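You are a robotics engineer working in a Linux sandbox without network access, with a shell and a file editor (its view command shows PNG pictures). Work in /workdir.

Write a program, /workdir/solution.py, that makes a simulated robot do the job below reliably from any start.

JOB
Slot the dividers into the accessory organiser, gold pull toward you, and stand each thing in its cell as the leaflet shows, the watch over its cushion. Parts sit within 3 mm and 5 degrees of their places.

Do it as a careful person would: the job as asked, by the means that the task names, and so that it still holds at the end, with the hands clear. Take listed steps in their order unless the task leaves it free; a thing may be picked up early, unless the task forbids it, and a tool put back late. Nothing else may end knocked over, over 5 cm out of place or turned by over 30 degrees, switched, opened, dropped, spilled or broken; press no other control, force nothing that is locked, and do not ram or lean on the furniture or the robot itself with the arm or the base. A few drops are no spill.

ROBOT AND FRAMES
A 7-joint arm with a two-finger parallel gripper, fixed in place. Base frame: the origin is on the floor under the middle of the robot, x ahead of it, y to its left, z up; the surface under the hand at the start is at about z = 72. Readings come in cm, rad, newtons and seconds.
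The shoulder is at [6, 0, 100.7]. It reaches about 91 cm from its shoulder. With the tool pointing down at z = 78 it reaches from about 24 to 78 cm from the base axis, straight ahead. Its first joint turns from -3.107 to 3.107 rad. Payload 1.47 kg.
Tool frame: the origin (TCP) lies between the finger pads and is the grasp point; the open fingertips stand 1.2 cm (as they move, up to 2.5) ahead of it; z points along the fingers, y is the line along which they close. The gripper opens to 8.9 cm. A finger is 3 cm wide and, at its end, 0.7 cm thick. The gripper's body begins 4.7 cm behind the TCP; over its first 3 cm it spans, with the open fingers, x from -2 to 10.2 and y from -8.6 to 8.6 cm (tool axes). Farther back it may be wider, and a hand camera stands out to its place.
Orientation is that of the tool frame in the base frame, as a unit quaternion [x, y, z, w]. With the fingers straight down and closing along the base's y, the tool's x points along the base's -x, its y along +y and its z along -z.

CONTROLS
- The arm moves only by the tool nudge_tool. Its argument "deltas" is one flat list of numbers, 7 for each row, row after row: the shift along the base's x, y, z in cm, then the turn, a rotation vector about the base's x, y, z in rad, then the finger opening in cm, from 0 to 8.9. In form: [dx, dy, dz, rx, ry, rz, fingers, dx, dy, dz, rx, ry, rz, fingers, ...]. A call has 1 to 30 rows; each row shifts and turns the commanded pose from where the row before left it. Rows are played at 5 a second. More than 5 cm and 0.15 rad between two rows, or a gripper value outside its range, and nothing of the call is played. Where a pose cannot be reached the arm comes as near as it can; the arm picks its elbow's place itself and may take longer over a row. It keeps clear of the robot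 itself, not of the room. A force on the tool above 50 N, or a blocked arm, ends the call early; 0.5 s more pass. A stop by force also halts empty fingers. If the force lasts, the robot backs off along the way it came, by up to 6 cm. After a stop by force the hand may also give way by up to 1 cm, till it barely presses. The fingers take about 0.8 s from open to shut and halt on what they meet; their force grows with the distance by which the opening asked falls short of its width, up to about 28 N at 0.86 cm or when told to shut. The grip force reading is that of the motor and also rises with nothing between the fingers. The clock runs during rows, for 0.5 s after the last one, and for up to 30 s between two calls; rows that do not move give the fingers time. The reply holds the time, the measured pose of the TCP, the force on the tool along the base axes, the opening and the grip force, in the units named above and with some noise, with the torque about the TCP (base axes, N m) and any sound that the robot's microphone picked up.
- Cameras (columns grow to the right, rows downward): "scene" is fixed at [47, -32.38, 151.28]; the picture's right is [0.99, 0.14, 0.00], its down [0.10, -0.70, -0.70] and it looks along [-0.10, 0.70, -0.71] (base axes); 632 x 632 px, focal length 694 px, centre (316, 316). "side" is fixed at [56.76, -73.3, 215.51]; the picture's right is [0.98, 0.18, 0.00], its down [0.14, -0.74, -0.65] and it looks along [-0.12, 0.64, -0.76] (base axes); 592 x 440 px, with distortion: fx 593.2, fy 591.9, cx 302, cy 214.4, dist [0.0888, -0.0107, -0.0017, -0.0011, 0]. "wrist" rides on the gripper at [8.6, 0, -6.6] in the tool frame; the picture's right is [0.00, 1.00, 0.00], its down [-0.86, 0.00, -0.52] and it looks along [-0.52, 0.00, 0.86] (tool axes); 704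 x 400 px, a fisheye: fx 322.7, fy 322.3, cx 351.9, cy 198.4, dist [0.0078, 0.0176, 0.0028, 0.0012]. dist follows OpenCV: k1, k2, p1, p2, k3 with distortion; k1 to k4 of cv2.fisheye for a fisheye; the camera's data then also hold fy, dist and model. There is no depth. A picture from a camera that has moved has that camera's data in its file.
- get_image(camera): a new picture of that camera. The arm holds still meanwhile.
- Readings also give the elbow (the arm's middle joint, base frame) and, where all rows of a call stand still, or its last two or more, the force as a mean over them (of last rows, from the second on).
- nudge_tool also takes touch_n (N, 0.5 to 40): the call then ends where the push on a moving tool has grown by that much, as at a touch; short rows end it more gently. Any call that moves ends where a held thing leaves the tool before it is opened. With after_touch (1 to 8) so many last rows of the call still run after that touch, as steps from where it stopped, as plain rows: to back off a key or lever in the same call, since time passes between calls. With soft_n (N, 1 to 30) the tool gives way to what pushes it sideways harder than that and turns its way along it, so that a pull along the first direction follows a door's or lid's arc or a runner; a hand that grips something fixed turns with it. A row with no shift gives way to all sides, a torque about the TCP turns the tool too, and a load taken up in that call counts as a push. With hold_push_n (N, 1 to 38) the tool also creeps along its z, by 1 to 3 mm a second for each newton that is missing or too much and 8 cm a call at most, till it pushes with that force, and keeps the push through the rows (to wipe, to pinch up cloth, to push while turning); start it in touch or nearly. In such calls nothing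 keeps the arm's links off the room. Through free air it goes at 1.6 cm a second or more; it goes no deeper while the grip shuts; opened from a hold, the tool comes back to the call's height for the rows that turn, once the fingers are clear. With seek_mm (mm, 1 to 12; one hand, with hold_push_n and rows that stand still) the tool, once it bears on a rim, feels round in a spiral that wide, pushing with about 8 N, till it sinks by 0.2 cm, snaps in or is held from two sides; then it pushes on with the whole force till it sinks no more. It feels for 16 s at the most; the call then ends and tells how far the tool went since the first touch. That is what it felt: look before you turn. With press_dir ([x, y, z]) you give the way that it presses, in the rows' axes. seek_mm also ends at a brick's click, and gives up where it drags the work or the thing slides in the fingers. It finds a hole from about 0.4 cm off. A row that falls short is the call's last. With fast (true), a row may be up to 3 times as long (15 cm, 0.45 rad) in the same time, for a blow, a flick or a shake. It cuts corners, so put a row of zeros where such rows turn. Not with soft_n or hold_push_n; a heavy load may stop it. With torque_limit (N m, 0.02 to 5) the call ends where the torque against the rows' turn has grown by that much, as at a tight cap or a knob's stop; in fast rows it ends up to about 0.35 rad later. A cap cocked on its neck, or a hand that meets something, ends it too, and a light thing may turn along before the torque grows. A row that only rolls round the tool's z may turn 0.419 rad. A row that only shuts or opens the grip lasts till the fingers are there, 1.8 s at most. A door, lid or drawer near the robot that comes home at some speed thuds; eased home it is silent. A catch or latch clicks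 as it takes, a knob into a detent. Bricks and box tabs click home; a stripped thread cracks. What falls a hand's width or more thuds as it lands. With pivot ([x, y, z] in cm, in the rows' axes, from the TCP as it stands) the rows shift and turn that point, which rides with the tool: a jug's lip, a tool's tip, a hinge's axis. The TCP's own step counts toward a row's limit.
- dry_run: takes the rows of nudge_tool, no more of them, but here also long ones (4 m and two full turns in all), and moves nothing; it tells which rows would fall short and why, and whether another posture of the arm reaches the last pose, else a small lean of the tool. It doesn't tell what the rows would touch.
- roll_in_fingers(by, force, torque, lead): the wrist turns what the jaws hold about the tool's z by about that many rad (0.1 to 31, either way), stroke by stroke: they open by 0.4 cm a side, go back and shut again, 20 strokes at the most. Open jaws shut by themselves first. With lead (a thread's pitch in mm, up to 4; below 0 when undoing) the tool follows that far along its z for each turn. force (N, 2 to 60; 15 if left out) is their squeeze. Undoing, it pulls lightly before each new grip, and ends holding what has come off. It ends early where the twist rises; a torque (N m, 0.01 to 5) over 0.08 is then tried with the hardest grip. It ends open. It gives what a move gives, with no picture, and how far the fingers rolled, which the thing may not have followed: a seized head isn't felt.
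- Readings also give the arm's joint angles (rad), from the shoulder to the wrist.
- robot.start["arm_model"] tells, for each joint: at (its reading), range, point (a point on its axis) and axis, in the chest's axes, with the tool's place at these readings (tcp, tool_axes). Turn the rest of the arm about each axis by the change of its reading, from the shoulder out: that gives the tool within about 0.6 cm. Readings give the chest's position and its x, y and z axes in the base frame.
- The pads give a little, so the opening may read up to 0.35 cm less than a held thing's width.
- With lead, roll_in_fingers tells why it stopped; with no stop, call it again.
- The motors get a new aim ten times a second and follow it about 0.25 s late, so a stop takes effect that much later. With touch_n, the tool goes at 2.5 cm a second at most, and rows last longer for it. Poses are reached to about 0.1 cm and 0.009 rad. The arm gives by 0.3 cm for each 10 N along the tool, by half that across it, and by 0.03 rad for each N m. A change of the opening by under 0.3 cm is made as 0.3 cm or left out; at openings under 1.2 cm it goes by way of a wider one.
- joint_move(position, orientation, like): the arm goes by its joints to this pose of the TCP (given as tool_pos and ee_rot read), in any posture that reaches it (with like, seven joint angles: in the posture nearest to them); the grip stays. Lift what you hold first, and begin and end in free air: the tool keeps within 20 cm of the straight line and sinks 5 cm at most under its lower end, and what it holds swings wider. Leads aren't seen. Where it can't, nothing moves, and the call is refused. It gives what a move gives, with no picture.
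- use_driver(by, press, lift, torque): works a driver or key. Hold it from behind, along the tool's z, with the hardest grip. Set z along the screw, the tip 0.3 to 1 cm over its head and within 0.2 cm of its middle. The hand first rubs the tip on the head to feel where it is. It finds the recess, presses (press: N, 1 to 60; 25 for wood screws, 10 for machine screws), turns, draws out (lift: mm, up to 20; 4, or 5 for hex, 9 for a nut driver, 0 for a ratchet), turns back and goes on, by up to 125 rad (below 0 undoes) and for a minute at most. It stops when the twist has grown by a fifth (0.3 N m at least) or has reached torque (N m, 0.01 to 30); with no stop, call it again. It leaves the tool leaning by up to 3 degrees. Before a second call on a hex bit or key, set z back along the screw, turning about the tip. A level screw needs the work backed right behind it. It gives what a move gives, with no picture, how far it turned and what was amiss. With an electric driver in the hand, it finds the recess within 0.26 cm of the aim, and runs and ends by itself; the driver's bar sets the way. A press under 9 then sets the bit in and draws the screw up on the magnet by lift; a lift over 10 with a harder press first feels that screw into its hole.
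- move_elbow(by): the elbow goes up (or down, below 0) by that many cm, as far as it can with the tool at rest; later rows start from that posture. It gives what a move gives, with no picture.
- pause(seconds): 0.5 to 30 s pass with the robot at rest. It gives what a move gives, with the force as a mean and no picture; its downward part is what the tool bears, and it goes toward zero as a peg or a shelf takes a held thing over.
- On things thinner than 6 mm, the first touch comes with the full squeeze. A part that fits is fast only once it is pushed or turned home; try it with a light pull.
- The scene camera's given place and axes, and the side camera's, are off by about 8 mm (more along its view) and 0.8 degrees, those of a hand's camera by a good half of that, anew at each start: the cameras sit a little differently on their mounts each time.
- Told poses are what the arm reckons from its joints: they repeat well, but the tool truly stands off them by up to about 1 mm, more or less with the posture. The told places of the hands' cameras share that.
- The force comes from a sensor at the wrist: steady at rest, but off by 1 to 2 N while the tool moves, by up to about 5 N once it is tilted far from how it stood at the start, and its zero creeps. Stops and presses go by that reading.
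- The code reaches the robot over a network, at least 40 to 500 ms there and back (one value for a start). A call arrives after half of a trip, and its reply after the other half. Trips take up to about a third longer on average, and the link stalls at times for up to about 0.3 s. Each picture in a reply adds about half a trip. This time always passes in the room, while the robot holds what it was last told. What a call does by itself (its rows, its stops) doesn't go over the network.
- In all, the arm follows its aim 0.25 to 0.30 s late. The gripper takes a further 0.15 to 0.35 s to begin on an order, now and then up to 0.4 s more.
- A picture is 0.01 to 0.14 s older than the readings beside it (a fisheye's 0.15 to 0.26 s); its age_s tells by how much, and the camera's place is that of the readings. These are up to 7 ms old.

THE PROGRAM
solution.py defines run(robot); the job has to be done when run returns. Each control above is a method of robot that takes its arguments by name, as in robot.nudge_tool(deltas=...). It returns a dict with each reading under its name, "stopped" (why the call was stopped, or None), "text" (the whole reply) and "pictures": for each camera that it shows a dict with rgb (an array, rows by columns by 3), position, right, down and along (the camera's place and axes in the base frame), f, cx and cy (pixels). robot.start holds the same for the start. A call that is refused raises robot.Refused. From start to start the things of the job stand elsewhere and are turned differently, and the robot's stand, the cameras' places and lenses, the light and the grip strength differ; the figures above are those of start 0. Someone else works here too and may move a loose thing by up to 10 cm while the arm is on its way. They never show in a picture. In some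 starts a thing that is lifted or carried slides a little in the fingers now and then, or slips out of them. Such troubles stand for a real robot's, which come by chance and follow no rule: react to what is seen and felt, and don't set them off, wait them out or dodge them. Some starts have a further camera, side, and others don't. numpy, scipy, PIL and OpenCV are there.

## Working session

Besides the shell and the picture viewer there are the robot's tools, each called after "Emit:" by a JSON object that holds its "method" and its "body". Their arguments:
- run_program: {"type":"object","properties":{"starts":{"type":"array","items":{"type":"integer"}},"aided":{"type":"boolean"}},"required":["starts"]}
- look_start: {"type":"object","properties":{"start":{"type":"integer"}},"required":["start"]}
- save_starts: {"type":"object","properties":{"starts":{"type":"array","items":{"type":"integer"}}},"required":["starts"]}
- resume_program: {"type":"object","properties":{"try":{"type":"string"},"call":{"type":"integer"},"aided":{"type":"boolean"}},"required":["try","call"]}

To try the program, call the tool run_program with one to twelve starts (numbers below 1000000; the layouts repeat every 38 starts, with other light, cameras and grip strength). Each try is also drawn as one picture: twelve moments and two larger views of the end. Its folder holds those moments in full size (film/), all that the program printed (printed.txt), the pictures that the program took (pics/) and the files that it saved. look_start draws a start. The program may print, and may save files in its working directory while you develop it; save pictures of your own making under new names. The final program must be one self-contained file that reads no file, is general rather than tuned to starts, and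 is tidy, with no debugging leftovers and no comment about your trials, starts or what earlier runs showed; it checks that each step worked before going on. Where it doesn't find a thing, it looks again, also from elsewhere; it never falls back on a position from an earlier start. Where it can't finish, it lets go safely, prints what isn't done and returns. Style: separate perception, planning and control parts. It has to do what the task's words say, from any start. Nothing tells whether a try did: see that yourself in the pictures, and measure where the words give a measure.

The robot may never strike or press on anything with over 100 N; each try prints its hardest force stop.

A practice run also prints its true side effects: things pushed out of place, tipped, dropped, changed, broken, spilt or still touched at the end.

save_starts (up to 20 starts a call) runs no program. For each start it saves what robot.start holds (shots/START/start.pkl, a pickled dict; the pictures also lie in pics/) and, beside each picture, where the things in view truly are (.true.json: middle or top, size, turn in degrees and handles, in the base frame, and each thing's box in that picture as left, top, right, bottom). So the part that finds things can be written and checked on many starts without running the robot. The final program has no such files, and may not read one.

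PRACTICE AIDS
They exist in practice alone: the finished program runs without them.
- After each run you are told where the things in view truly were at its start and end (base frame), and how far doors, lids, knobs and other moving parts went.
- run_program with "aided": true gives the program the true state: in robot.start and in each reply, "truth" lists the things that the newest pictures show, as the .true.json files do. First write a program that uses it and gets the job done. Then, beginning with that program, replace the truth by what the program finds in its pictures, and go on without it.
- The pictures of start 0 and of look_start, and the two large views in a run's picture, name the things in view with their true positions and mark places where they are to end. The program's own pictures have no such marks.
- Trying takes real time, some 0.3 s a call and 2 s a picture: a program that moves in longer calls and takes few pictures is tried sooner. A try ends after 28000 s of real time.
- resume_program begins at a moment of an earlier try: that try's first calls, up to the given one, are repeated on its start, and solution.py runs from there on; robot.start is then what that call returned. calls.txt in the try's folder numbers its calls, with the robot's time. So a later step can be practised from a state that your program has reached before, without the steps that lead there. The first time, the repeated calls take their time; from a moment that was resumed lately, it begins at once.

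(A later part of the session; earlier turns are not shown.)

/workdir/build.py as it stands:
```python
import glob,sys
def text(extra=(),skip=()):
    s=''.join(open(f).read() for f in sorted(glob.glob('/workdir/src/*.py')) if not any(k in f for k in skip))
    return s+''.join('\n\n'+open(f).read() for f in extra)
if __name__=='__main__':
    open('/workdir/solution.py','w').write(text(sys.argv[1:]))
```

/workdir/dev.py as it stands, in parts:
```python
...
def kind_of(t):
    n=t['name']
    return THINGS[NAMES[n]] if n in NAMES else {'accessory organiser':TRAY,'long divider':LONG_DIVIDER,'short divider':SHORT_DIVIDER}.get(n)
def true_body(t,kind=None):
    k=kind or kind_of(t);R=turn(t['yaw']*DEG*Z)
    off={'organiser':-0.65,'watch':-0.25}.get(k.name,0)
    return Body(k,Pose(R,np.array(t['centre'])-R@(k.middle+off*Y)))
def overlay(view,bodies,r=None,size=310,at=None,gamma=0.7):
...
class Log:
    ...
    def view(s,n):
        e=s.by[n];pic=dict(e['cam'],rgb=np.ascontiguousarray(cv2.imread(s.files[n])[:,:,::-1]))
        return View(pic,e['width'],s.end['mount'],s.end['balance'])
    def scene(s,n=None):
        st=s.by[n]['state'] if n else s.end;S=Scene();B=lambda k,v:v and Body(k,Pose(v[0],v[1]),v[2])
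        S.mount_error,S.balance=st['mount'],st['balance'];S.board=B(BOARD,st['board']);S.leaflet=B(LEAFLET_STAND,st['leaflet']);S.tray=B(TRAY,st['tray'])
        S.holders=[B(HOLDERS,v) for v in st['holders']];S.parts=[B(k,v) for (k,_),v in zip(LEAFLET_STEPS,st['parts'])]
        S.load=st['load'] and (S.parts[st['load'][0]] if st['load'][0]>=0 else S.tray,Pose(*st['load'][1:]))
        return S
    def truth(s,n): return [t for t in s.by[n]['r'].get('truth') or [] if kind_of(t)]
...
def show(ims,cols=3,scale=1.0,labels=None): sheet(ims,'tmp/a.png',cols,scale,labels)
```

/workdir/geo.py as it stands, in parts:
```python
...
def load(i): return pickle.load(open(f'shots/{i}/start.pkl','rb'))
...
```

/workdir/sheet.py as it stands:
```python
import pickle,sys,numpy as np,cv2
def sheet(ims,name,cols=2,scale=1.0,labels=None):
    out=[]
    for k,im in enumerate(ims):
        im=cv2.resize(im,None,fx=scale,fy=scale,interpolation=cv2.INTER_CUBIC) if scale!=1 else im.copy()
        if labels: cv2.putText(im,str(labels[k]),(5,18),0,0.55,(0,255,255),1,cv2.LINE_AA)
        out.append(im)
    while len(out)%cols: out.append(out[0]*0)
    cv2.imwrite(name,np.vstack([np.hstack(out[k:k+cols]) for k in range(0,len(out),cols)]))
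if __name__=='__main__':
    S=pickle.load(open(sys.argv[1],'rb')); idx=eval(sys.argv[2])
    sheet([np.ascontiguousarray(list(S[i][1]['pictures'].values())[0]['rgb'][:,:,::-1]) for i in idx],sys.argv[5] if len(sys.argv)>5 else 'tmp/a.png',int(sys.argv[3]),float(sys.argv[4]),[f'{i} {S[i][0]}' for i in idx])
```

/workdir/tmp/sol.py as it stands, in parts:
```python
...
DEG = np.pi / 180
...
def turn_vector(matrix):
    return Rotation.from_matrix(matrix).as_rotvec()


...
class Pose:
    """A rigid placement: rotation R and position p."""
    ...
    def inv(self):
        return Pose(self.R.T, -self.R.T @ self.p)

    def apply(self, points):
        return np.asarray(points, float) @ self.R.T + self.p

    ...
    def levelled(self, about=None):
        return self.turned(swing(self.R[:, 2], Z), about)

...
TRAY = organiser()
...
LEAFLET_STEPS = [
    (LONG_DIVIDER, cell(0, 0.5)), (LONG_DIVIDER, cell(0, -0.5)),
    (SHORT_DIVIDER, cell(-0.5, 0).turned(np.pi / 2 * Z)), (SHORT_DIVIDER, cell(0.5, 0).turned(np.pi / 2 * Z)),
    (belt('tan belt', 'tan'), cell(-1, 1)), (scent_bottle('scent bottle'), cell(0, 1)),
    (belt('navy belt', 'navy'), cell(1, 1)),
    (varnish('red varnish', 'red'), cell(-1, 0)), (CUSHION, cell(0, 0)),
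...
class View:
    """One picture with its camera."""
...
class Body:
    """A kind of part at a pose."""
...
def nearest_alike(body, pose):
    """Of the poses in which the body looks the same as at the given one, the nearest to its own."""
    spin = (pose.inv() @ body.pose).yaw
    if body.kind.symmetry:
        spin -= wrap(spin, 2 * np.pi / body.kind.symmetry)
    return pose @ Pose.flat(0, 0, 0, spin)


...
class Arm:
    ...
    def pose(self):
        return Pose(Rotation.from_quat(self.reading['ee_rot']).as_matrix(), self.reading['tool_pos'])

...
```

```bash
cd /workdir && ls runs | tail -5 && cat > lg.sh <<'E'
#!/bin/bash
# lg.sh RUN lo hi [pattern]
awk -v lo=$2 -v hi=$3 '/^[0-9]/{n=$1} n>=lo&&n<=hi' runs/$1/log.txt | grep -vE "tidy_posture|search/look|look_all_over" | grep -E "${4:-.}" | sed 's/place\///; s/ rows / r/' | cut -c1-${W:-170}
E
chmod +x lg.sh; ./lg.sh 014_start42 50 215
```

```text
013_start3
014_start42
014_start45
014_start57
014_start61
50 110s face_organiser/turn_organiser r17 p 33.40 39.56 77.87 F 0.3 0.1 -3.5 M -0.29 -0.21 0.00 w 0.60 g 20 
51 113s face_organiser/turn_organiser/lower/feel r12 p 33.39 39.55 77.47 F 0.7 0.2 -2.0 M -0.11 0.11 -0.05 w 0.60 g 20 STOP 8
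52 114s face_organiser/turn_organiser/lower/check_load r3 p 33.40 39.54 77.48 F 0.6 -1.0 -2.0 M 0.01 -0.10 0.07 w 0.60 g 20 
53 116s face_organiser/turn_organiser/let_go/grip r1 p 33.40 39.55 77.47 F 0.3 0.2 0.1 M -0.01 0.04 0.01 w 2.80 g 0 
54 118s face_organiser/turn_organiser/let_go/go r6 p 33.37 39.52 80.43 F 0.2 0.4 0.1 M -0.05 0.03 0.00 w 2.80 g 0 
55 119s face_organiser/turn_organiser/let_go/go r2 p 33.36 39.58 83.34 F 0.3 0.1 0.0 M 0.00 0.03 -0.01 w 2.80 g 0 
56 121s face_organiser/measure_tray/look/travel r7 p 22.67 56.48 91.59 F 0.4 0.2 0.1 M -0.02 0.05 0.01 w 8.84 g 0 
60 126s face_organiser/measure_tray/look/travel r7 p 35.43 43.69 91.61 F 0.2 0.1 0.1 M -0.01 0.04 0.00 w 8.84 g 0 
62 129s face_organiser/measure_tray/look/travel r6 p 21.63 42.69 92.00 F 0.3 0.3 0.2 M -0.02 0.05 0.00 w 8.84 g 0 
    # refit organiser True score 0.98 mid [25.89, 46.97, 75.12] yaw -45.4 tilt 0.3 (0.1s)
64 132s measure/look/travel r10 p 4.55 73.68 85.68 F 0.6 0.1 0.0 M -0.01 0.08 0.01 w 8.84 g 0 
66 135s measure/look/travel r6 p 5.91 58.01 84.32 F 0.5 0.3 0.0 M -0.04 0.07 0.02 w 8.84 g 0 
    # refit long divider True score 1.05 mid [7.42, 68.22, 74.59] yaw -45.0 tilt 1.1 (0.1s)
    # transfer long divider final True cost 0.1 grasp [0.0, 0.0, 3.53] [lee 1.10 open 2.60 lean 1 p [7.39, 68.19, 76.62]] [lee 1.02 open 2.60 lean 0 p [28.11, 49.14, 77.8
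68 139s take/travel r14 p 7.39 68.12 83.32 F 0.3 0.3 0.0 M -0.04 0.05 -0.01 w 8.84 g 0 
70 141s take/grip r1 p 7.37 68.11 83.33 F 0.0 0.3 -0.1 M -0.05 0.01 0.00 w 2.60 g 0 
71 143s take/feel r6 p 7.36 68.14 80.61 F 0.1 0.3 -0.1 M -0.02 0.02 0.01 w 2.60 g 0 
72 147s take/feel r14 p 7.39 68.11 76.57 F 0.2 0.1 0.2 M -0.01 0.03 0.00 w 2.60 g 0 
73 149s take/grip r1 p 7.41 68.14 76.57 F 1.1 0.8 0.1 M -0.04 0.00 0.08 w 0.40 g 18 
75 151s go r6 p 7.34 68.19 78.63 F 0.3 -0.2 -0.1 M 0.04 0.05 0.01 w 0.40 g 18 
76 153s go r4 p 7.34 68.19 85.38 F 0.2 0.3 -0.4 M -0.03 0.04 0.00 w 0.40 g 19 
77 155s travel r9 p 28.04 49.13 85.43 F 0.3 0.3 -0.4 M -0.03 0.06 0.01 w 0.40 g 18 
79 158s slot_in/feel r9 p 28.04 49.15 82.10 F 0.3 0.3 -0.2 M -0.03 0.04 0.01 w 0.40 g 18 
80 160s slot_in r3 p 28.05 49.17 82.13 F 0.3 0.1 -0.2 M 0.00 0.05 0.01 w 0.40 g 18 
81 166s slot_in/feel r30 p 28.07 49.20 79.19 F 0.8 0.8 0.1 M -0.04 0.04 0.07 w 0.40 g 18 
82 170s slot_in/feel r22 p 28.09 49.18 77.88 F 0.4 0.3 0.8 M -0.05 -0.01 0.02 w 0.40 g 18 STOP 15
83 172s slot_in/feel r17 p 28.08 49.16 77.87 F 0.3 0.9 0.9 M -0.08 -0.04 0.05 w 0.40 g 18 STOP 7
84 174s slot_in/check_load r3 p 28.08 49.17 77.87 F 0.7 0.6 0.5 M -0.07 0.02 0.04 w 0.40 g 18 
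85 175s let_go/grip r1 p 28.09 49.17 77.87 F 0.4 0.3 0.2 M -0.03 0.07 0.01 w 2.60 g 0 
86 177s let_go/go r6 p 28.08 49.15 80.85 F 0.3 0.3 -0.1 M -0.04 0.05 -0.01 w 2.60 g 0 
87 178s let_go/go r2 p 28.13 49.10 83.32 F 0.3 0.1 0.0 M -0.01 0.05 0.00 w 2.60 g 0 
88 182s measure/look/travel r14 p 22.65 56.47 91.55 F 0.4 0.3 0.0 M -0.03 0.05 0.00 w 8.88 g 0 
90 185s measure/look/travel r7 p 35.27 43.64 91.52 F 0.3 0.4 0.1 M -0.05 0.04 -0.01 w 8.88 g 0 
92 187s measure/look/travel r6 p 21.48 42.61 91.86 F 0.3 0.3 0.0 M -0.03 0.06 0.00 w 8.88 g 0 
    # refit organiser True score 0.96 mid [25.85, 46.94, 75.1] yaw -45.5 tilt 0.3 (0.1s)
    # refit long divider True score 1.09 mid [28.05, 49.23, 75.98] yaw -45.7 tilt 1.5 (0.1s)
    # in_place 0 True off [-0.1, 0.07, 0.21] angle 1.6 (0.0s)
96 193s measure/look/travel r10 p -5.74 63.48 87.08 F 0.6 0.5 0.1 M -0.04 0.09 0.01 w 8.88 g 0 
98 195s measure/look/travel r6 p -3.38 48.85 84.20 F 0.3 0.2 0.2 M -0.02 0.05 0.01 w 8.88 g 0 
    # refit long divider True score 1.16 mid [-1.83, 59.05, 74.58] yaw -45.0 tilt 0.1 (0.1s)
    # transfer long divider final True cost 0.1 grasp [0.0, 0.0, 3.53] [lee 1.10 open 2.60 lean 0 p [-1.83, 59.05, 76.61]] [lee 1.02 open 2.60 lean 0 p [23.65, 44.76, 77.
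100 200s take/travel r14 p -1.77 59.01 83.33 F 0.3 0.2 0.1 M -0.02 0.04 0.00 w 8.88 g 0 
102 202s take/grip r1 p -1.78 59.05 83.38 F 0.4 0.2 0.1 M -0.03 0.07 0.00 w 2.64 g 0 
103 204s take/feel r6 p -1.83 59.07 80.64 F 0.4 0.3 0.0 M -0.03 0.06 0.00 w 2.64 g 0 
104 207s take/feel r14 p -1.81 59.02 76.49 F 0.4 0.4 0.1 M -0.06 0.07 0.00 w 2.64 g 0 
105 209s take/grip r1 p -1.80 59.05 76.52 F 0.9 0.7 0.2 M -0.04 0.08 0.02 w 0.40 g 17 
107 211s go r6 p -1.86 59.04 78.60 F 0.3 0.2 -0.3 M -0.02 0.05 -0.01 w 0.40 g 19 
108 213s go r4 p -1.84 59.04 85.45 F 0.3 0.3 -0.2 M -0.04 0.06 0.00 w 0.40 g 18 
109 215s travel r9 p 21.22 46.11 85.39 F 0.3 0.7 -0.1 M -0.09 0.08 0.02 w 0.00 g 16 STOP 7: the held thing left the tool
110 216s travel/check_load r3 p 21.22 46.11 85.41 F 0.6 0.3 0.1 M -0.03 0.09 0.00 w 0.00 g 15 
    # lose long divider (0.0s)
    # TROUBLE ('it slipped out of the fingers',)
111 217s come_clear/go r1 p 21.22 46.11 85.41 F 0.6 0.4 0.1 M -0.04 0.09 0.00 w 0.00 g 15 
    # search 0.96 1.09 1.04 0.99 0.93 0.83 0.81 0.98 1.03 0.95 0.90 1.02 0.84 0.90 0.88 (0.8s)
142 273s measure/look/travel r15 p 4.83 54.23 86.74 F 0.6 0.3 0.1 M -0.04 0.09 0.00 w 8.88 g 0 
146 278s measure/look/travel r6 p 3.07 39.49 83.96 F 0.5 0.2 -0.1 M -0.03 0.06 0.00 w 8.88 g 0 
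    # refit long divider True score 1.05 mid [7.45, 48.89, 74.54] yaw 119.4 tilt 1.0 (0.1s)
    # transfer long divider final True cost 0.1 grasp [0.0, 0.0, 3.53] [lee 0.93 open 2.60 lean 1 p [7.48, 48.91, 76.56]] [lee 1.02 open 2.60 lean 0 p [23.65, 44.76, 77.8
148 283s take/travel r14 p 7.54 49.01 83.37 F 0.6 0.1 0.3 M 0.00 0.09 0.00 w 8.88 g 0 
150 285s take/grip r1 p 7.56 49.00 83.37 F 0.7 0.2 0.2 M -0.03 0.11 -0.01 w 2.60 g 0 
151 287s take/feel r6 p 7.62 48.92 80.54 F 0.6 0.2 0.1 M -0.04 0.10 0.00 w 2.60 g 0 
152 291s take/feel r14 p 7.38 48.92 76.49 F 0.4 0.1 0.1 M 0.00 0.06 -0.01 w 2.60 g 0 
153 292s take/grip r1 p 7.40 48.92 76.52 F 1.2 0.4 0.3 M 0.01 0.09 -0.04 w 0.40 g 18 
155 295s go r6 p 7.46 48.92 78.53 F 0.6 0.0 -0.2 M 0.00 0.09 -0.01 w 0.40 g 18 
156 296s go r4 p 7.47 48.92 85.36 F 0.6 0.0 -0.3 M 0.01 0.08 0.00 w 0.40 g 18 
157 298s travel r6 p 23.63 44.75 85.39 F 0.4 0.0 -0.1 M -0.01 0.06 0.00 w 0.40 g 18 
159 301s slot_in/feel r9 p 23.60 44.75 82.06 F 0.6 0.2 0.0 M -0.02 0.10 0.01 w 0.40 g 18 
160 303s slot_in r3 p 23.60 44.76 82.09 F 0.6 0.0 0.1 M 0.00 0.11 0.01 w 0.40 g 18 
161 308s slot_in/feel r30 p 23.64 44.84 79.92 F 0.9 1.2 0.6 M 0.00 0.05 0.11 w 0.40 g 18 STOP 24
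162 310s slot_in/check_load r3 p 23.65 44.84 79.92 F 0.9 0.7 0.3 M 0.01 0.03 0.10 w 0.40 g 18 
163 311s slot_in r4 p 23.65 44.84 79.92 F 1.2 0.7 0.1 M -0.01 0.05 0.10 w 0.40 g 18 
164 312s slot_in r2 p 23.67 44.81 79.99 F 1.1 0.3 -0.2 M 0.01 0.09 0.05 w 0.40 g 18 
165 318s slot_in/feel r30 p 23.69 44.82 77.79 F 0.6 0.0 0.5 M -0.04 0.03 0.01 w 0.40 g 18 STOP 25
166 320s slot_in/feel r15 p 23.69 44.83 77.79 F 0.6 0.0 0.2 M 0.02 0.09 0.00 w 0.40 g 18 STOP 6
167 321s slot_in/check_load r3 p 23.69 44.83 77.79 F 0.6 0.1 0.1 M -0.01 0.08 0.02 w 0.40 g 18 
168 323s let_go/grip r1 p 23.69 44.83 77.79 F 0.6 0.0 0.1 M 0.00 0.10 0.00 w 2.60 g 0 
169 325s let_go/go r6 p 23.63 44.75 80.83 F 0.6 0.1 -0.1 M -0.01 0.10 0.00 w 2.60 g 0 
170 326s let_go/go r2 p 23.68 44.77 83.36 F 0.8 0.0 -0.1 M 0.00 0.12 0.00 w 2.60 g 0 
171 330s measure/look/travel r14 p 22.54 56.37 91.42 F 0.5 0.0 0.1 M 0.01 0.09 -0.01 w 8.88 g 0 
173 332s measure/look/travel r7 p 35.25 43.55 91.42 F 0.4 0.0 0.1 M 0.00 0.07 0.00 w 8.88 g 0 
175 334s measure/look/travel r6 p 21.55 42.59 91.78 F 0.7 -0.2 0.2 M 0.02 0.10 0.02 w 8.88 g 0 
    # refit organiser True score 0.98 mid [25.85, 46.95, 75.14] yaw -45.5 tilt 0.3 (0.1s)
    # refit long divider True score 1.01 mid [23.71, 44.63, 75.77] yaw 134.1 tilt 1.6 (0.1s)
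    # in_place 1 True off [0.15, -0.05, -0.05] angle 1.7 (0.0s)
177 338s measure/look/travel r11 p 9.46 75.94 84.84 F 0.3 -0.1 0.3 M 0.02 0.04 0.01 w 8.88 g 0 
179 340s measure/look/travel r5 p 10.50 62.62 84.10 F 0.6 0.1 0.2 M -0.01 0.08 0.02 w 8.88 g 0 
    # refit short divider True score 1.14 mid [11.98, 72.83, 74.69] yaw -45.0 tilt 0.2 (0.1s)
    # transfer short divider final True cost 0.8 grasp [0.31, 0.0, 3.27] [lee 1.10 open 2.60 lean 12 p [12.19, 72.6, 76.46]] [lee 0.56 open 2.60 lean 12 p [23.64, 49.66, 
181 345s take/travel r14 p 13.23 71.56 83.45 F 0.6 -0.2 0.3 M 0.02 0.08 0.01 w 8.88 g 0 
183 347s take/grip r1 p 13.23 71.55 83.45 F 0.5 -0.2 0.2 M 0.03 0.08 0.01 w 2.56 g 0 
184 349s take/feel r7 p 12.81 71.94 80.43 F 0.5 -0.6 0.3 M 0.08 0.06 0.00 w 2.56 g 0 
185 353s take/feel r14 p 12.25 72.55 76.45 F 0.5 -0.1 0.2 M 0.02 0.07 0.00 w 2.56 g 0 
186 354s take/grip r1 p 12.26 72.54 76.47 F 0.5 0.0 0.5 M 0.05 0.11 0.02 w 0.40 g 18 
188 357s go r6 p 12.24 72.55 78.46 F 0.5 -0.2 0.0 M 0.03 0.07 0.00 w 0.40 g 18 
189 358s go r4 p 12.19 72.50 85.13 F 0.7 -0.3 -0.3 M 0.06 0.10 0.01 w 0.40 g 18 
190 362s travel r14 p 23.55 49.57 85.14 F 0.6 0.0 -0.1 M 0.00 0.08 0.00 w 0.40 g 18 
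192 365s slot_in/feel r9 p 23.61 49.59 81.86 F 0.7 0.0 0.1 M 0.01 0.10 -0.02 w 0.40 g 18 
193 366s slot_in r3 p 23.62 49.60 81.91 F 0.6 0.0 0.1 M 0.02 0.08 -0.02 w 0.40 g 18 
194 370s slot_in/feel r30 p 23.64 49.66 80.66 F 0.8 0.1 1.0 M -0.01 0.14 0.00 w 0.40 g 18 STOP 16
195 372s slot_in/check_load r3 p 23.62 49.59 80.68 F 1.1 1.0 1.1 M 0.03 0.08 -0.01 w 0.40 g 18 
196 373s slot_in r4 p 23.63 49.62 80.65 F 0.9 0.7 2.3 M 0.02 0.08 0.02 w 0.40 g 18 
197 374s slot_in r2 p 23.66 49.71 80.75 F 0.7 -0.1 -0.1 M 0.02 0.10 -0.02 w 0.40 g 18 
198 376s slot_in/feel r30 p 23.70 49.81 80.50 F 0.9 0.3 0.6 M 0.01 0.10 -0.02 w 0.40 g 18 STOP 5
199 378s slot_in/check_load r3 p 23.68 49.77 80.55 F 1.4 2.4 0.9 M 0.06 0.11 0.01 w 0.40 g 18 
200 379s slot_in r4 p 23.69 49.76 80.55 F 1.6 2.7 1.8 M 0.01 0.17 0.01 w 0.40 g 18 
201 381s slot_in r2 p 23.69 49.69 80.62 F 0.8 0.1 -0.1 M 0.01 0.10 -0.01 w 0.40 g 18 
202 385s slot_in/feel r30 p 23.70 49.74 79.21 F 0.6 0.0 0.6 M -0.01 0.10 -0.01 w 0.40 g 18 STOP 18
203 386s slot_in/check_load r3 p 23.70 49.74 79.21 F 0.6 -0.1 0.4 M 0.01 0.09 -0.02 w 0.40 g 18 
204 388s slot_in r4 p 23.71 49.75 79.20 F 0.8 -0.2 2.5 M -0.04 0.14 -0.01 w 0.40 g 18 
205 389s slot_in r2 p 23.72 49.81 79.25 F 0.8 -0.4 -0.1 M 0.00 0.08 0.03 w 0.40 g 18 
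206 391s slot_in/feel r26 p 23.77 49.85 79.18 F 0.9 -0.3 0.7 M -0.01 0.11 0.01 w 0.40 g 17 STOP 5
207 392s slot_in/check_load r3 p 23.77 49.85 79.18 F 0.9 -0.4 0.5 M -0.01 0.10 0.02 w 0.40 g 18 
208 394s slot_in r4 p 23.78 49.86 79.17 F 0.7 -0.4 2.6 M -0.05 0.12 0.02 w 0.40 g 18 
209 395s slot_in r2 p 23.78 49.80 79.25 F 0.6 0.1 0.0 M 0.00 0.08 -0.01 w 0.40 g 19 
210 396s slot_in/feel r25 p 23.78 49.82 79.20 F 0.8 -0.1 0.5 M 0.00 0.12 -0.01 w 0.40 g 18 STOP 4
211 398s slot_in/check_load r3 p 23.78 49.82 79.20 F 0.8 -0.2 0.4 M 0.02 0.11 -0.01 w 0.40 g 18 
212 399s slot_in r4 p 23.81 49.82 79.18 F 0.9 -0.1 2.6 M -0.04 0.17 -0.01 w 0.40 g 18 
213 400s slot_in r2 p 23.89 49.87 79.22 F -1.0 -1.5 -0.3 M -0.05 0.16 -0.01 w 0.40 g 18 
214 402s slot_in/feel r25 p 23.92 49.96 79.25 F 0.4 0.8 0.0 M 0.04 0.10 -0.10 w 0.40 g 18 STOP 3
215 403s slot_in/check_load r3 p 23.90 49.95 79.21 F -1.3 0.7 0.3 M 0.01 0.12 -0.19 w 0.40 g 18 
```

```bash
cd /workdir && cat > v4.py <<'E'
from dev import *
L=Log(sys.argv[1]);ims=[]
for a in sys.argv[2:]:
    n=min(e['n'] for e in L.pics if e['n']>=int(a));v=L.view(n);ims.append(overlay(v,[],None,1.0));print(n,L.by[n]['where'],[(t['name'][:5],t['centre'],t['yaw'],t['tilt']) for t in L.truth(n) if 'divider' in t['name'] and 0])
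show(ims,2)
E
python3 v4.py 014_start42 143 147 172 174 176 191; python3 - <<'E'
import sys;sys.argv=['x']
from dev import *
L=Log('014_start42')
for n in (106,145,147,172,191):
    n=min(e['n'] for e in L.pics if e['n']>=n)
    print(n,[{k:t[k] for k in ('centre','yaw','tilt')} for t in L.truth(n) if 'long divider' in t['name']])
print(L.truth(n)[0])
E
```

```text
145 place/measure/look []
147 place/measure/look []
172 place/measure/look []
174 place/measure/look []
176 place/measure/look []
191 place []
106 [{'centre': [-1.8, 59.0, 74.4], 'yaw': -45.0, 'tilt': 0}, {'centre': [28.0, 49.2, 75.7], 'yaw': -46.0, 'tilt': 0}]
145 [{'centre': [7.5, 48.9, 74.4], 'yaw': -61.0, 'tilt': 180}, {'centre': [28.0, 49.2, 75.7], 'yaw': -46.0, 'tilt': 0}]
147 [{'centre': [7.5, 48.9, 74.4], 'yaw': -61.0, 'tilt': 180}, {'centre': [28.0, 49.2, 75.7], 'yaw': -46.0, 'tilt': 0}]
172 [{'centre': [23.6, 44.7, 75.7], 'yaw': -46.0, 'tilt': 180}, {'centre': [28.0, 49.2, 75.7], 'yaw': -46.0, 'tilt': 0}]
191 [{'centre': [23.6, 44.7, 75.7], 'yaw': -46.0, 'tilt': 180}, {'centre': [28.0, 49.2, 75.7], 'yaw': -46.0, 'tilt': 0}]
{'name': 'accessory organiser', 'centre': [25.4, 46.5, 75.0], 'size': [21.8, 20.7, 4.3], 'yaw': -45.0, 'tilt': 0, 'foot_top_z': [72.9, 77.2]}
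```

View /workdir/tmp/a.png

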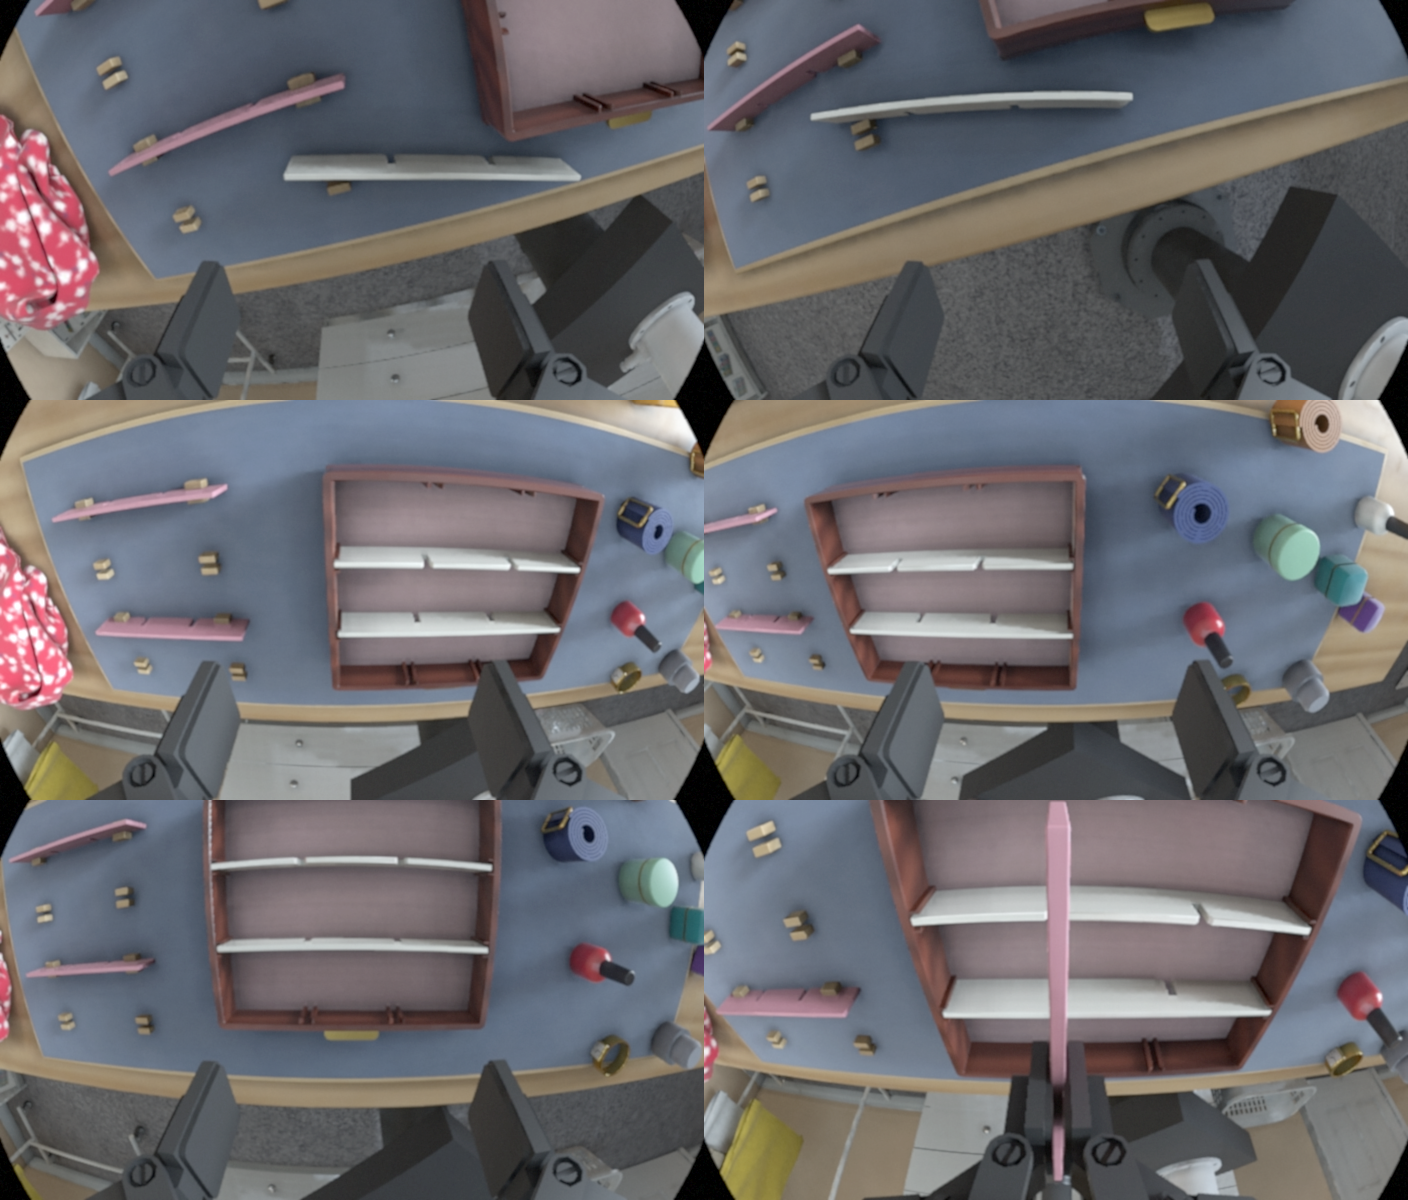

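```bash
cd /workdir && ./lg.sh 014_start61 60 200 "#|travel r|slot_in r4|slipp|left" | grep -v "look/" | cut -c1-150 | head -70; ./lg.sh 014_start61 660 790 "#|left the|take/grip|lower" | cut -c1-200
```

```text
    # refit long divider True score 1.11 mid [15.87, 55.31, 74.58] yaw -45.1 tilt 1.0 (0.1s)
    # transfer long divider final True cost 0.1 grasp [0.0, 0.0, 3.53] [lee 1.10 open 2.60 lean 1 p [15.9, 55.33, 76.61]] [lee 1.02 open 2.60 lean 0 p
62 137s take/travel r14 p 15.97 55.44 83.41 F 0.2 0.0 0.1 M 0.00 0.02 0.00 w 8.84 g 0 
71 155s travel r25 p 43.97 47.08 85.41 F 0.1 0.1 0.2 M -0.01 0.02 0.01 w 0.41 g 26 
    # TROUBLE ('it does not go into its slots',)
184 315s come_clear/travel r25 p 16.01 55.39 85.39 F 0.1 0.2 0.4 M -0.02 0.03 0.01 w 0.41 g 26 
    # refit long divider True score 1.13 mid [15.73, 55.38, 74.59] yaw -45.1 tilt 1.0 (0.1s)
    # transfer long divider final True cost 0.1 grasp [0.0, 0.0, 3.53] [lee 1.10 open 2.60 lean 1 p [15.76, 55.4, 76.62]] [lee 1.02 open 2.60 lean 0 p
196 340s take/travel r14 p 15.87 55.54 83.43 F 0.2 0.0 0.8 M 0.01 0.03 0.00 w 8.84 g 0 
662 1148s take/grip r1 p 61.95 14.89 83.41 F -0.5 -0.3 1.1 M 0.05 -0.06 -0.01 w 6.21 g 0 
665 1154s take/grip r1 p 61.97 14.90 77.88 F -0.5 0.0 1.1 M 0.00 -0.08 -0.02 w 4.00 g 25 
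671 1166s lower/feel r21 p 42.31 35.23 80.81 F -0.4 0.0 0.7 M 0.01 -0.05 -0.02 w 4.00 g 25 
672 1170s lower/feel r21 p 42.35 35.28 79.17 F -0.4 0.1 1.6 M 0.00 -0.06 -0.02 w 4.00 g 26 STOP 19
673 1171s lower/check_load r3 p 42.35 35.28 79.17 F -0.4 -0.2 1.4 M 0.03 -0.03 -0.02 w 4.00 g 25 
    # refit organiser True score 0.78 mid [41.59, 44.56, 75.16] yaw -43.9 tilt 0.4 (0.1s)
    # refit teal ring case True score 0.81 mid [42.32, 35.19, 76.78] yaw -133.4 tilt 0.0 (0.1s)
    # in_place 12 True off [0.03, -0.05, 0.1] angle 0.6 (0.0s)
    # refit watch True score 0.73 mid [82.57, 37.54, 72.96] yaw 74.2 tilt 0.0 (0.4s)
    # transfer watch final False cost 5.7 grasp [-0.25, 0.94, 3.05] [lee 1.10 open 7.10 lean 48 p [81.6, 37.55, 75.11]] [lee 1.10 open 7.10 lean 48 p [58.19, 24.91, 75.93
687 1192s take/grip r1 p 72.74 37.76 83.20 F -1.1 -0.1 1.5 M 0.05 0.03 -0.03 w 7.13 g 0 
690 1201s take/grip r1 p 81.62 37.55 75.10 F -1.2 -0.2 1.3 M 0.05 -0.01 -0.03 w 4.73 g 27 
    # lose watch (0.0s)
    # TROUBLE ('it slipped out of the fingers',)
694 1205s come_clear/go r1 p 81.58 37.58 84.85 F -1.2 -0.4 1.4 M 0.08 0.01 0.00 w 3.89 g 0 STOP 1: the held thing left the tool
    # search 0.78 1.01 0.96 0.98 0.96 1.01 0.73 0.93 0.61 0.85 0.75 0.86 0.72 0.81 0.66 (3.5s)
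    # refit watch True score 0.67 mid [79.28, 36.85, 73.04] yaw 77.0 tilt 0.0 (0.3s)
    # transfer watch final False cost 4.2 grasp [0.0, 0.77, 3.23] [lee 1.10 open 7.10 lean 36 p [78.53, 37.02, 75.37]] [lee 1.10 open 7.10 lean 36 p [57.05, 27.6, 76.11]]
727 1266s take/grip r1 p 72.90 38.39 83.39 F -1.0 -0.4 1.5 M 0.11 -0.01 0.03 w 7.08 g 0 
730 1274s take/grip r1 p 78.48 36.97 75.41 F -1.5 -0.3 1.7 M 0.09 -0.06 0.02 w 4.87 g 25 
736 1287s lower/feel r26 p 57.09 27.58 77.57 F -0.5 -0.7 0.6 M 0.19 -0.03 0.02 w 4.87 g 26 
737 1291s lower/feel r21 p 57.11 27.56 76.29 F -0.7 -0.5 1.6 M 0.15 -0.03 0.03 w 4.87 g 25 STOP 16
738 1292s lower/check_load r3 p 57.11 27.56 76.29 F -0.5 -0.5 1.2 M 0.15 -0.02 0.02 w 4.87 g 26 
    # refit watch True score 0.99 mid [57.13, 26.56, 74.04] yaw 6.2 tilt 0.0 (0.4s)
    # transfer watch final True cost 0.5 grasp [0.0, 0.0, 2.58] [lee 1.10 open 7.10 lean 0 p [57.13, 26.56, 75.71]] [lee 0.80 open 7.10 lean 0 p [41.57, 44.59, 80.11]] (0
748 1310s take/grip r1 p 57.10 26.57 83.43 F -0.9 -0.4 1.2 M 0.06 -0.13 -0.02 w 7.08 g 0 
751 1317s take/grip r1 p 57.07 26.60 75.74 F -0.7 -0.4 1.4 M 0.07 -0.12 -0.01 w 4.87 g 26 
757 1326s lower/feel r10 p 41.57 44.59 81.63 F -0.4 -0.1 1.0 M 0.02 -0.05 -0.02 w 4.87 g 25 
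758 1331s lower/feel r22 p 41.58 44.65 80.20 F -0.8 -0.5 1.4 M 0.06 -0.09 -0.02 w 4.87 g 25 STOP 17
759 1332s lower/check_load r3 p 41.63 44.54 80.21 F -1.1 -0.4 1.2 M 0.06 -0.10 -0.02 w 4.87 g 26 
    # refit organiser True score 0.67 mid [41.6, 44.51, 75.1] yaw -43.8 tilt 0.4 (0.1s)
    # refit watch True score 0.96 mid [41.59, 44.32, 78.5] yaw -43.6 tilt 0.0 (0.6s)
    # in_place 13 True off [0.14, -0.15, 0.12] angle 0.4 (0.0s)
    # refit organiser True score 0.66 mid [41.57, 44.49, 75.06] yaw -44.0 tilt 0.4 (0.2s)
    # refit long divider True score 1.06 mid [43.78, 46.82, 75.95] yaw 136.3 tilt 2.3 (0.1s)
    # refit long divider True score 0.83 mid [39.4, 42.27, 75.83] yaw 136.2 tilt 1.4 (0.1s)
    # refit short divider True score 0.80 mid [39.11, 46.96, 76.0] yaw 45.9 tilt 0.3 (0.1s)
    # refit short divider True score 0.82 mid [44.28, 42.22, 76.14] yaw -133.8 tilt 0.2 (0.1s)
    # refit tan belt True score 0.98 mid [40.75, 53.68, 76.26] yaw -43.6 tilt 0.0 (0.3s)
    # refit scent bottle True score 0.77 mid [45.9, 48.91, 77.94] yaw -42.9 tilt 0.0 (0.1s)
    # refit navy belt True score 1.02 mid [50.81, 44.12, 76.34] yaw -43.8 tilt 0.0 (0.3s)
    # refit red varnish True score 0.66 mid [36.52, 49.3, 77.87] yaw -0.0 tilt 0.0 (0.1s)
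    # refit watch cushion True score 0.81 mid [41.58, 44.56, 77.41] yaw 1.2 tilt 0.0 (0.1s)
    # refit white varnish True score 0.80 mid [46.62, 39.59, 77.98] yaw -13.8 tilt 0.0 (0.1s)
    # refit purple ring case True score 0.78 mid [32.26, 44.95, 76.81] yaw 46.5 tilt 0.0 (0.1s)
    # refit balm pot True score 0.73 mid [37.14, 40.02, 76.46] yaw 61.1 tilt 0.0 (0.1s)
    # refit teal ring case True score 0.84 mid [42.32, 35.23, 76.78] yaw -131.7 tilt 0.0 (0.1s)
    # refit watch True score 0.88 mid [41.59, 44.33, 78.52] yaw -44.7 tilt 0.0 (0.1s)
    # refit organiser True score 0.66 mid [41.54, 44.5, 75.07] yaw -44.0 tilt 0.4 (0.2s)
    # refit organiser True score 0.63 mid [41.58, 44.49, 75.1] yaw -44.0 tilt 0.4 (0.2s)
    # refit short divider True score 0.84 mid [44.25, 42.22, 76.14] yaw -133.8 tilt 0.1 (0.1s)
    # in_place 3 False off [0.23, -0.0, 0.34] angle 0.4 (0.0s)
    # TROUBLE ('there is no way to move it',)
    # refit organiser True score 0.65 mid [41.56, 44.5, 75.08] yaw -44.0 tilt 0.4 (0.2s)
    # refit short divider True score 0.85 mid [44.19, 42.15, 76.08] yaw -133.8 tilt 0.2 (0.1s)
    # in_place 3 True off [0.14, -0.02, 0.31] angle 0.3 (0.0s)
```

```bash
cd /workdir && cat > slog.py <<'E'
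import sys,numpy as np,pickle
from dev import *
L=Log(sys.argv[1]);lo,hi=int(sys.argv[2]),int(sys.argv[3]);prev=None
for e in L.log:
    if e['name']=='get_image' and e['state']['load'] and e['state']['load'][0]>=0 and e['state']['tray']:
        S=L.scene(e['n']);k=e['state']['load'][0];held=S.load[1];v=View(dict(e['cam'],rgb=None));b=Body(S.parts[k].kind,v.tool@held)
        goal=nearest_alike(b,S.goal(k));rest=goal@held.inv();A=goal.levelled().R;F0=None
        if lo<=e['n']<=hi and k<4: print(e['n'],'truth',[(t['name'][:5],(true_body(t).middle-(b if kind_of(t) is b.kind else S.tray).middle)@A,t['yaw'],t['tilt']) for t in L.truth(e['n']) if kind_of(t) is TRAY or kind_of(t) is b.kind and np.linalg.norm(t['centre']-b.middle)<2],'yaw',round(b.pose.yaw/DEG,1),round(S.tray.pose.yaw/DEG,1))
    if 'slot_in' in e['where'] and lo<=e['n']<=hi:
        r=e['r'];rows=len(e['kw']['deltas'])//7;w=np.r_[r['contact_force'],r['moment']]
        if e['where'].endswith('slot_in') and rows==3 and F0 is None: F0=w
        elif e['where'].endswith('slot_in') and rows==4 or len(sys.argv)>4 and F0 is not None:
            P=Pose(Rotation.from_quat(r['ee_rot']).as_matrix(),r['tool_pos']);d=(w-F0).reshape(2,3)@A
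            print(e['n'],(P.p-rest.p)@A,'yaw %.1f'%(turn_vector(P.R@rest.R.T)[2]/DEG),'F',d[0].round(1),'M',d[1])
E
python3 slog.py 014_start61 60 260; ./lg.sh 014_start61 200 260 "#"
```

```text
68 truth [('acces', array([-0.07,  0.21, -0.1 ]), -45.0, 0), ('long ', array([-0.22, -0.02, -0.12]), -45.0, 0)] yaw -45.1 -44.5
72 truth [('acces', array([ 0.07, -0.21, -0.1 ]), -45.0, 0), ('long ', array([-0.02, -0.08, -1.12]), 136.0, 1)] yaw 135.3 -44.5
77 [ 0.05 -0.05  2.93] yaw -0.1 F [ 0.2  0.2 -0.2] M [-0.02  0.01  0.01]
80 [ 0.03 -0.05  1.55] yaw -0.1 F [ 0.2 -0.1  0. ] M [-0.01  0.02 -0.02]
83 [ 0.05 -0.07  1.14] yaw -0.1 F [0.1 0.1 0.4] M [-0.01 -0.02  0.01]
86 [ 0.01 -0.06  1.06] yaw -0.1 F [-0.4  0.1  2.3] M [-0.02 -0.21  0.01]
90 [-0.07  0.05  1.15] yaw -0.1 F [-0.2 -0.9  1.3] M [-0.03 -0.13 -0.11]
94 [-0.16 -0.05  1.14] yaw -0.0 F [-0.4  0.   0.7] M [-0.03 -0.11 -0.03]
97 [-0.18 -0.05  1.1 ] yaw -0.0 F [-0.4  0.3  2.5] M [ 0.03 -0.19 -0.03]
101 [-0.24 -0.04  1.12] yaw -0.5 F [ 2.  -0.7  1.9] M [-0.03 -0.14  0.03]
105 [-0.23 -0.04  1.07] yaw -0.1 F [0.1 1.1 0.1] M [ 0.01 -0.04 -0.09]
109 [-0.23 -0.02  1.03] yaw -0.1 F [-0.4  0.6  2.5] M [-0.   -0.17 -0.05]
113 [-0.35 -0.09  1.04] yaw -0.8 F [-0.3  0.4  2.2] M [-0.03 -0.16  0.01]
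117 [-0.32  0.01  1.03] yaw -1.0 F [-0.6 -0.2  2.2] M [-0.   -0.24  0.04]
121 [-0.38  0.09  1.08] yaw -0.5 F [ 2.4 -0.6  0.7] M [-0.04 -0.05 -0.05]
125 [-0.44 -0.04  1.03] yaw -0.6 F [0.4 0.2 2.9] M [ 0.01  0.03 -0.06]
129 [-0.29 -0.02  1.07] yaw -0.6 F [0.5 0.1 2.8] M [ 0.02  0.19 -0.03]
133 [-0.28  0.02  1.04] yaw -1.0 F [-0.1  0.3  2.9] M [-0.01 -0.13  0.07]
137 [-0.28  0.02  1.03] yaw -0.5 F [0.3 0.4 3. ] M [ 0.02  0.06 -0.04]
141 [-0.31  0.    1.02] yaw -0.6 F [-0.1  0.3  2.5] M [ 0.04 -0.01 -0.05]
145 [-0.24  0.07  1.02] yaw -1.0 F [-0.4 -0.4  2.7] M [-0.02  0.08  0.08]
149 [-0.19  0.11  1.01] yaw -1.0 F [-0.7 -2.   2.5] M [-0.01  0.08  0.09]
153 [-0.17  0.06  1.01] yaw -0.2 F [0.7 0.8 2.8] M [-0.01  0.26 -0.13]
157 [-0.14 -0.05  1.04] yaw -0.5 F [0.  0.8 3.3] M [-0.01 -0.01  0.01]
161 [-0.14  0.02  1.02] yaw -1.0 F [0.2 0.8 3.1] M [0.   0.01 0.05]
165 [-0.09  0.15  1.07] yaw -0.5 F [-0.4  0.4  2.3] M [-0.03 -0.14  0.01]
169 [-0.11  0.17  1.01] yaw -0.5 F [0.1 0.6 2.8] M [-0.04 -0.03  0.03]
173 [-0.25  0.17  1.03] yaw -0.5 F [0.1 0.4 3. ] M [-0.02  0.05 -0.02]
177 [-0.09  0.26  1.  ] yaw -0.5 F [0.4 0.1 2.7] M [-0.01  0.21  0.01]
181 [-0.09  0.28  1.01] yaw -0.5 F [ 0.1 -0.1  2.5] M [-0.02  0.08  0.02]
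202 truth [('acces', array([ 0.07, -0.21, -0.1 ]), -45.0, 0), ('long ', array([-0.15, -0.04, -0.11]), -45.0, 0)] yaw -45.2 -44.5
206 truth [('acces', array([-0.06,  0.21, -0.1 ]), -44.0, 0), ('long ', array([ 0.05, -0.06, -0.12]), 136.0, 0)] yaw 135.8 -44.5
211 [ 0.05 -0.1   3.01] yaw 0.4 F [-0.2 -0.6  2.1] M [ 0.03 -0.19 -0.02]
215 [-0.1   0.06  2.9 ] yaw -0.2 F [-0.   2.9  2.1] M [ 0.12 -0.08  0.16]
219 [-0.08  0.05  2.92] yaw 0.1 F [0.1 0.7 2.3] M [0.02 0.05 0.05]
223 [-0.06  0.15  2.73] yaw -0.1 F [0.2 1.1 0.8] M [-0.01  0.14 -0.03]
227 [0.05 0.09 2.83] yaw 0.5 F [ 0.3  0.4 -0.2] M [-0.03  0.08 -0.  ]
230 [0.06 0.09 2.78] yaw 0.5 F [0.8 0.5 1.9] M [-0.02  0.23 -0.  ]
234 [0.09 0.28 2.48] yaw 0.4 F [ 0.1  0.4 -0.5] M [ 0.03  0.07 -0.04]
259 truth [('acces', array([ 0.  ,  0.2 , -0.13]), -44.0, 0), ('long ', array([-0.26, -0.06, -0.06]), -45.0, 1)] yaw -44.9 -44.2
    # refit organiser True score 0.74 mid [41.61, 44.52, 75.13] yaw -44.2 tilt 0.4 (0.1s)
    # refit long divider True score 1.01 mid [43.78, 46.79, 75.89] yaw 136.1 tilt 0.5 (0.1s)
    # in_place 0 True off [-0.02, 0.05, 0.08] angle 0.4 (0.0s)
    # refit long divider True score 1.07 mid [25.04, 64.48, 74.52] yaw -45.1 tilt 1.0 (0.1s)
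    # transfer long divider final True cost 0.1 grasp [0.0, 0.0, 3.53] [lee 1.10 open 2.60 lean 1 p [25.07, 64.51, 76.55]] [lee 1.02 open 2.60 lean 0 p [39.44, 42.31, 77.
```

```bash
cd /workdir && cat > slides.py <<'E'
from dev import *
for run in sys.argv[1:]:
    L=Log(run);prev=None;cnt=0
    for e in L.pics:
        st=e['state']
        if not(st['load'] and st['load'][0]>=0): prev=None;continue
        kind=LEAFLET_STEPS[st['load'][0]][0];v=View(dict(e['cam'],rgb=None));held=Pose(*st['load'][1:])
        exp=v.tool@held;c=[t for t in L.truth(e['n']) if kind_of(t) is kind]
        if not c: continue
        t=min(c,key=lambda t:np.linalg.norm(t['centre']-exp.p));off=(np.array(t['centre'])-exp.apply(kind.middle))@v.tool.R;tl=t['tilt']-exp.tilt/DEG
        if prev is not None:
            cnt+=1
            if np.linalg.norm(off-prev[0])>0.27 or abs(tl-prev[1])>3: print(run,e['n'],kind.name,'slide(tool)',off-prev[0],'tilt %.0f'%(tl-prev[1]),'w',e['width'],'grasp',held.inv().p)
        prev=off,tl
    print(run,cnt,'carries')
E
python3 slides.py 014_start42 014_start57 014_start45 014_start61 012_start0 012_start9 012_start3; ./lg.sh 014_start61 370 400 "#"; ./lg.sh 014_start61 686 694
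```

```text
014_start42 328 short divider slide(tool) [ 0.01 -0.06  0.06] tilt 3 w 0.4 grasp [1.2  0.   3.53]
014_start42 535 short divider slide(tool) [0.1  0.05 0.45] tilt 0 w 0.4 grasp [0.31 0.   3.72]
014_start42 7 carries
014_start57 372 white varnish slide(tool) [-0.09  0.05 -0.05] tilt 4 w 3.32 grasp [-1.34  0.    3.54]
014_start57 19 carries
014_start45 498 teal ring case slide(tool) [-0.04  0.01  0.34] tilt 0 w 4.0 grasp [0.   0.   5.45]
014_start45 17 carries
014_start61 72 long divider slide(tool) [-0.21 -0.06  1.  ] tilt 2 w 0.41 grasp [0.   0.   3.53]
014_start61 514 red varnish slide(tool) [ 0.02 -0.01  0.29] tilt -1 w 1.57 grasp [0.   0.   7.09]
014_start61 18 carries
012_start0 22 carries
012_start9 19 carries
012_start3 182 short divider slide(tool) [-0.03  0.03  0.08] tilt 6 w 0.4 grasp [0.31 0.   3.72]
012_start3 27 carries
    # refit organiser True score 0.58 mid [41.55, 44.52, 75.11] yaw -44.0 tilt 0.4 (0.1s)
    # refit tan belt True score 1.01 mid [40.87, 53.69, 76.47] yaw -42.9 tilt 0.0 (0.5s)
    # in_place 4 True off [0.14, -0.08, 0.23] angle 1.2 (0.0s)
    # refit scent bottle True score 0.86 mid [62.12, 14.08, 76.47] yaw 58.7 tilt 0.0 (0.1s)
    # transfer scent bottle final True cost 0.9 grasp [0.0, 0.0, 5.64] [lee 1.10 open 6.00 lean 0 p [62.12, 14.08, 78.51]] [lee 0.52 open 6.00 lean 0 p [45.84, 49.0, 79.9
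    # TROUBLE ('it has moved',)
    # refit scent bottle False score 0.86 mid [62.12, 14.08, 76.47] yaw 58.7 tilt 0.0 (0.3s)
    # lose scent bottle (0.0s)
687 1192s take/grip r1 p 72.74 37.76 83.20 F -1.1 -0.1 1.5 M 0.05 0.03 -0.03 w 7.13 g 0 
688 1196s take/feel r17 p 78.68 37.55 77.68 F -1.1 -0.4 1.5 M 0.09 0.02 0.02 w 7.13 g 0 
689 1199s take/feel r14 p 81.61 37.56 75.07 F -1.1 -0.3 1.3 M 0.07 -0.01 -0.01 w 7.13 g 0 
690 1201s take/grip r1 p 81.62 37.55 75.10 F -1.2 -0.2 1.3 M 0.05 -0.01 -0.03 w 4.73 g 27 
692 1203s go r6 p 81.56 37.58 77.07 F -1.2 -0.3 0.7 M 0.06 0.00 0.00 w 4.73 g 27 
693 1205s go r4 p 81.58 37.56 84.81 F -0.8 -0.3 0.9 M 0.07 0.00 -0.01 w 4.03 g 1 
    # lose watch (0.0s)
    # TROUBLE ('it slipped out of the fingers',)
694 1205s come_clear/go r1 p 81.58 37.58 84.85 F -1.2 -0.4 1.4 M 0.08 0.01 0.00 w 3.89 g 0 STOP 1: the held thing left the tool
```

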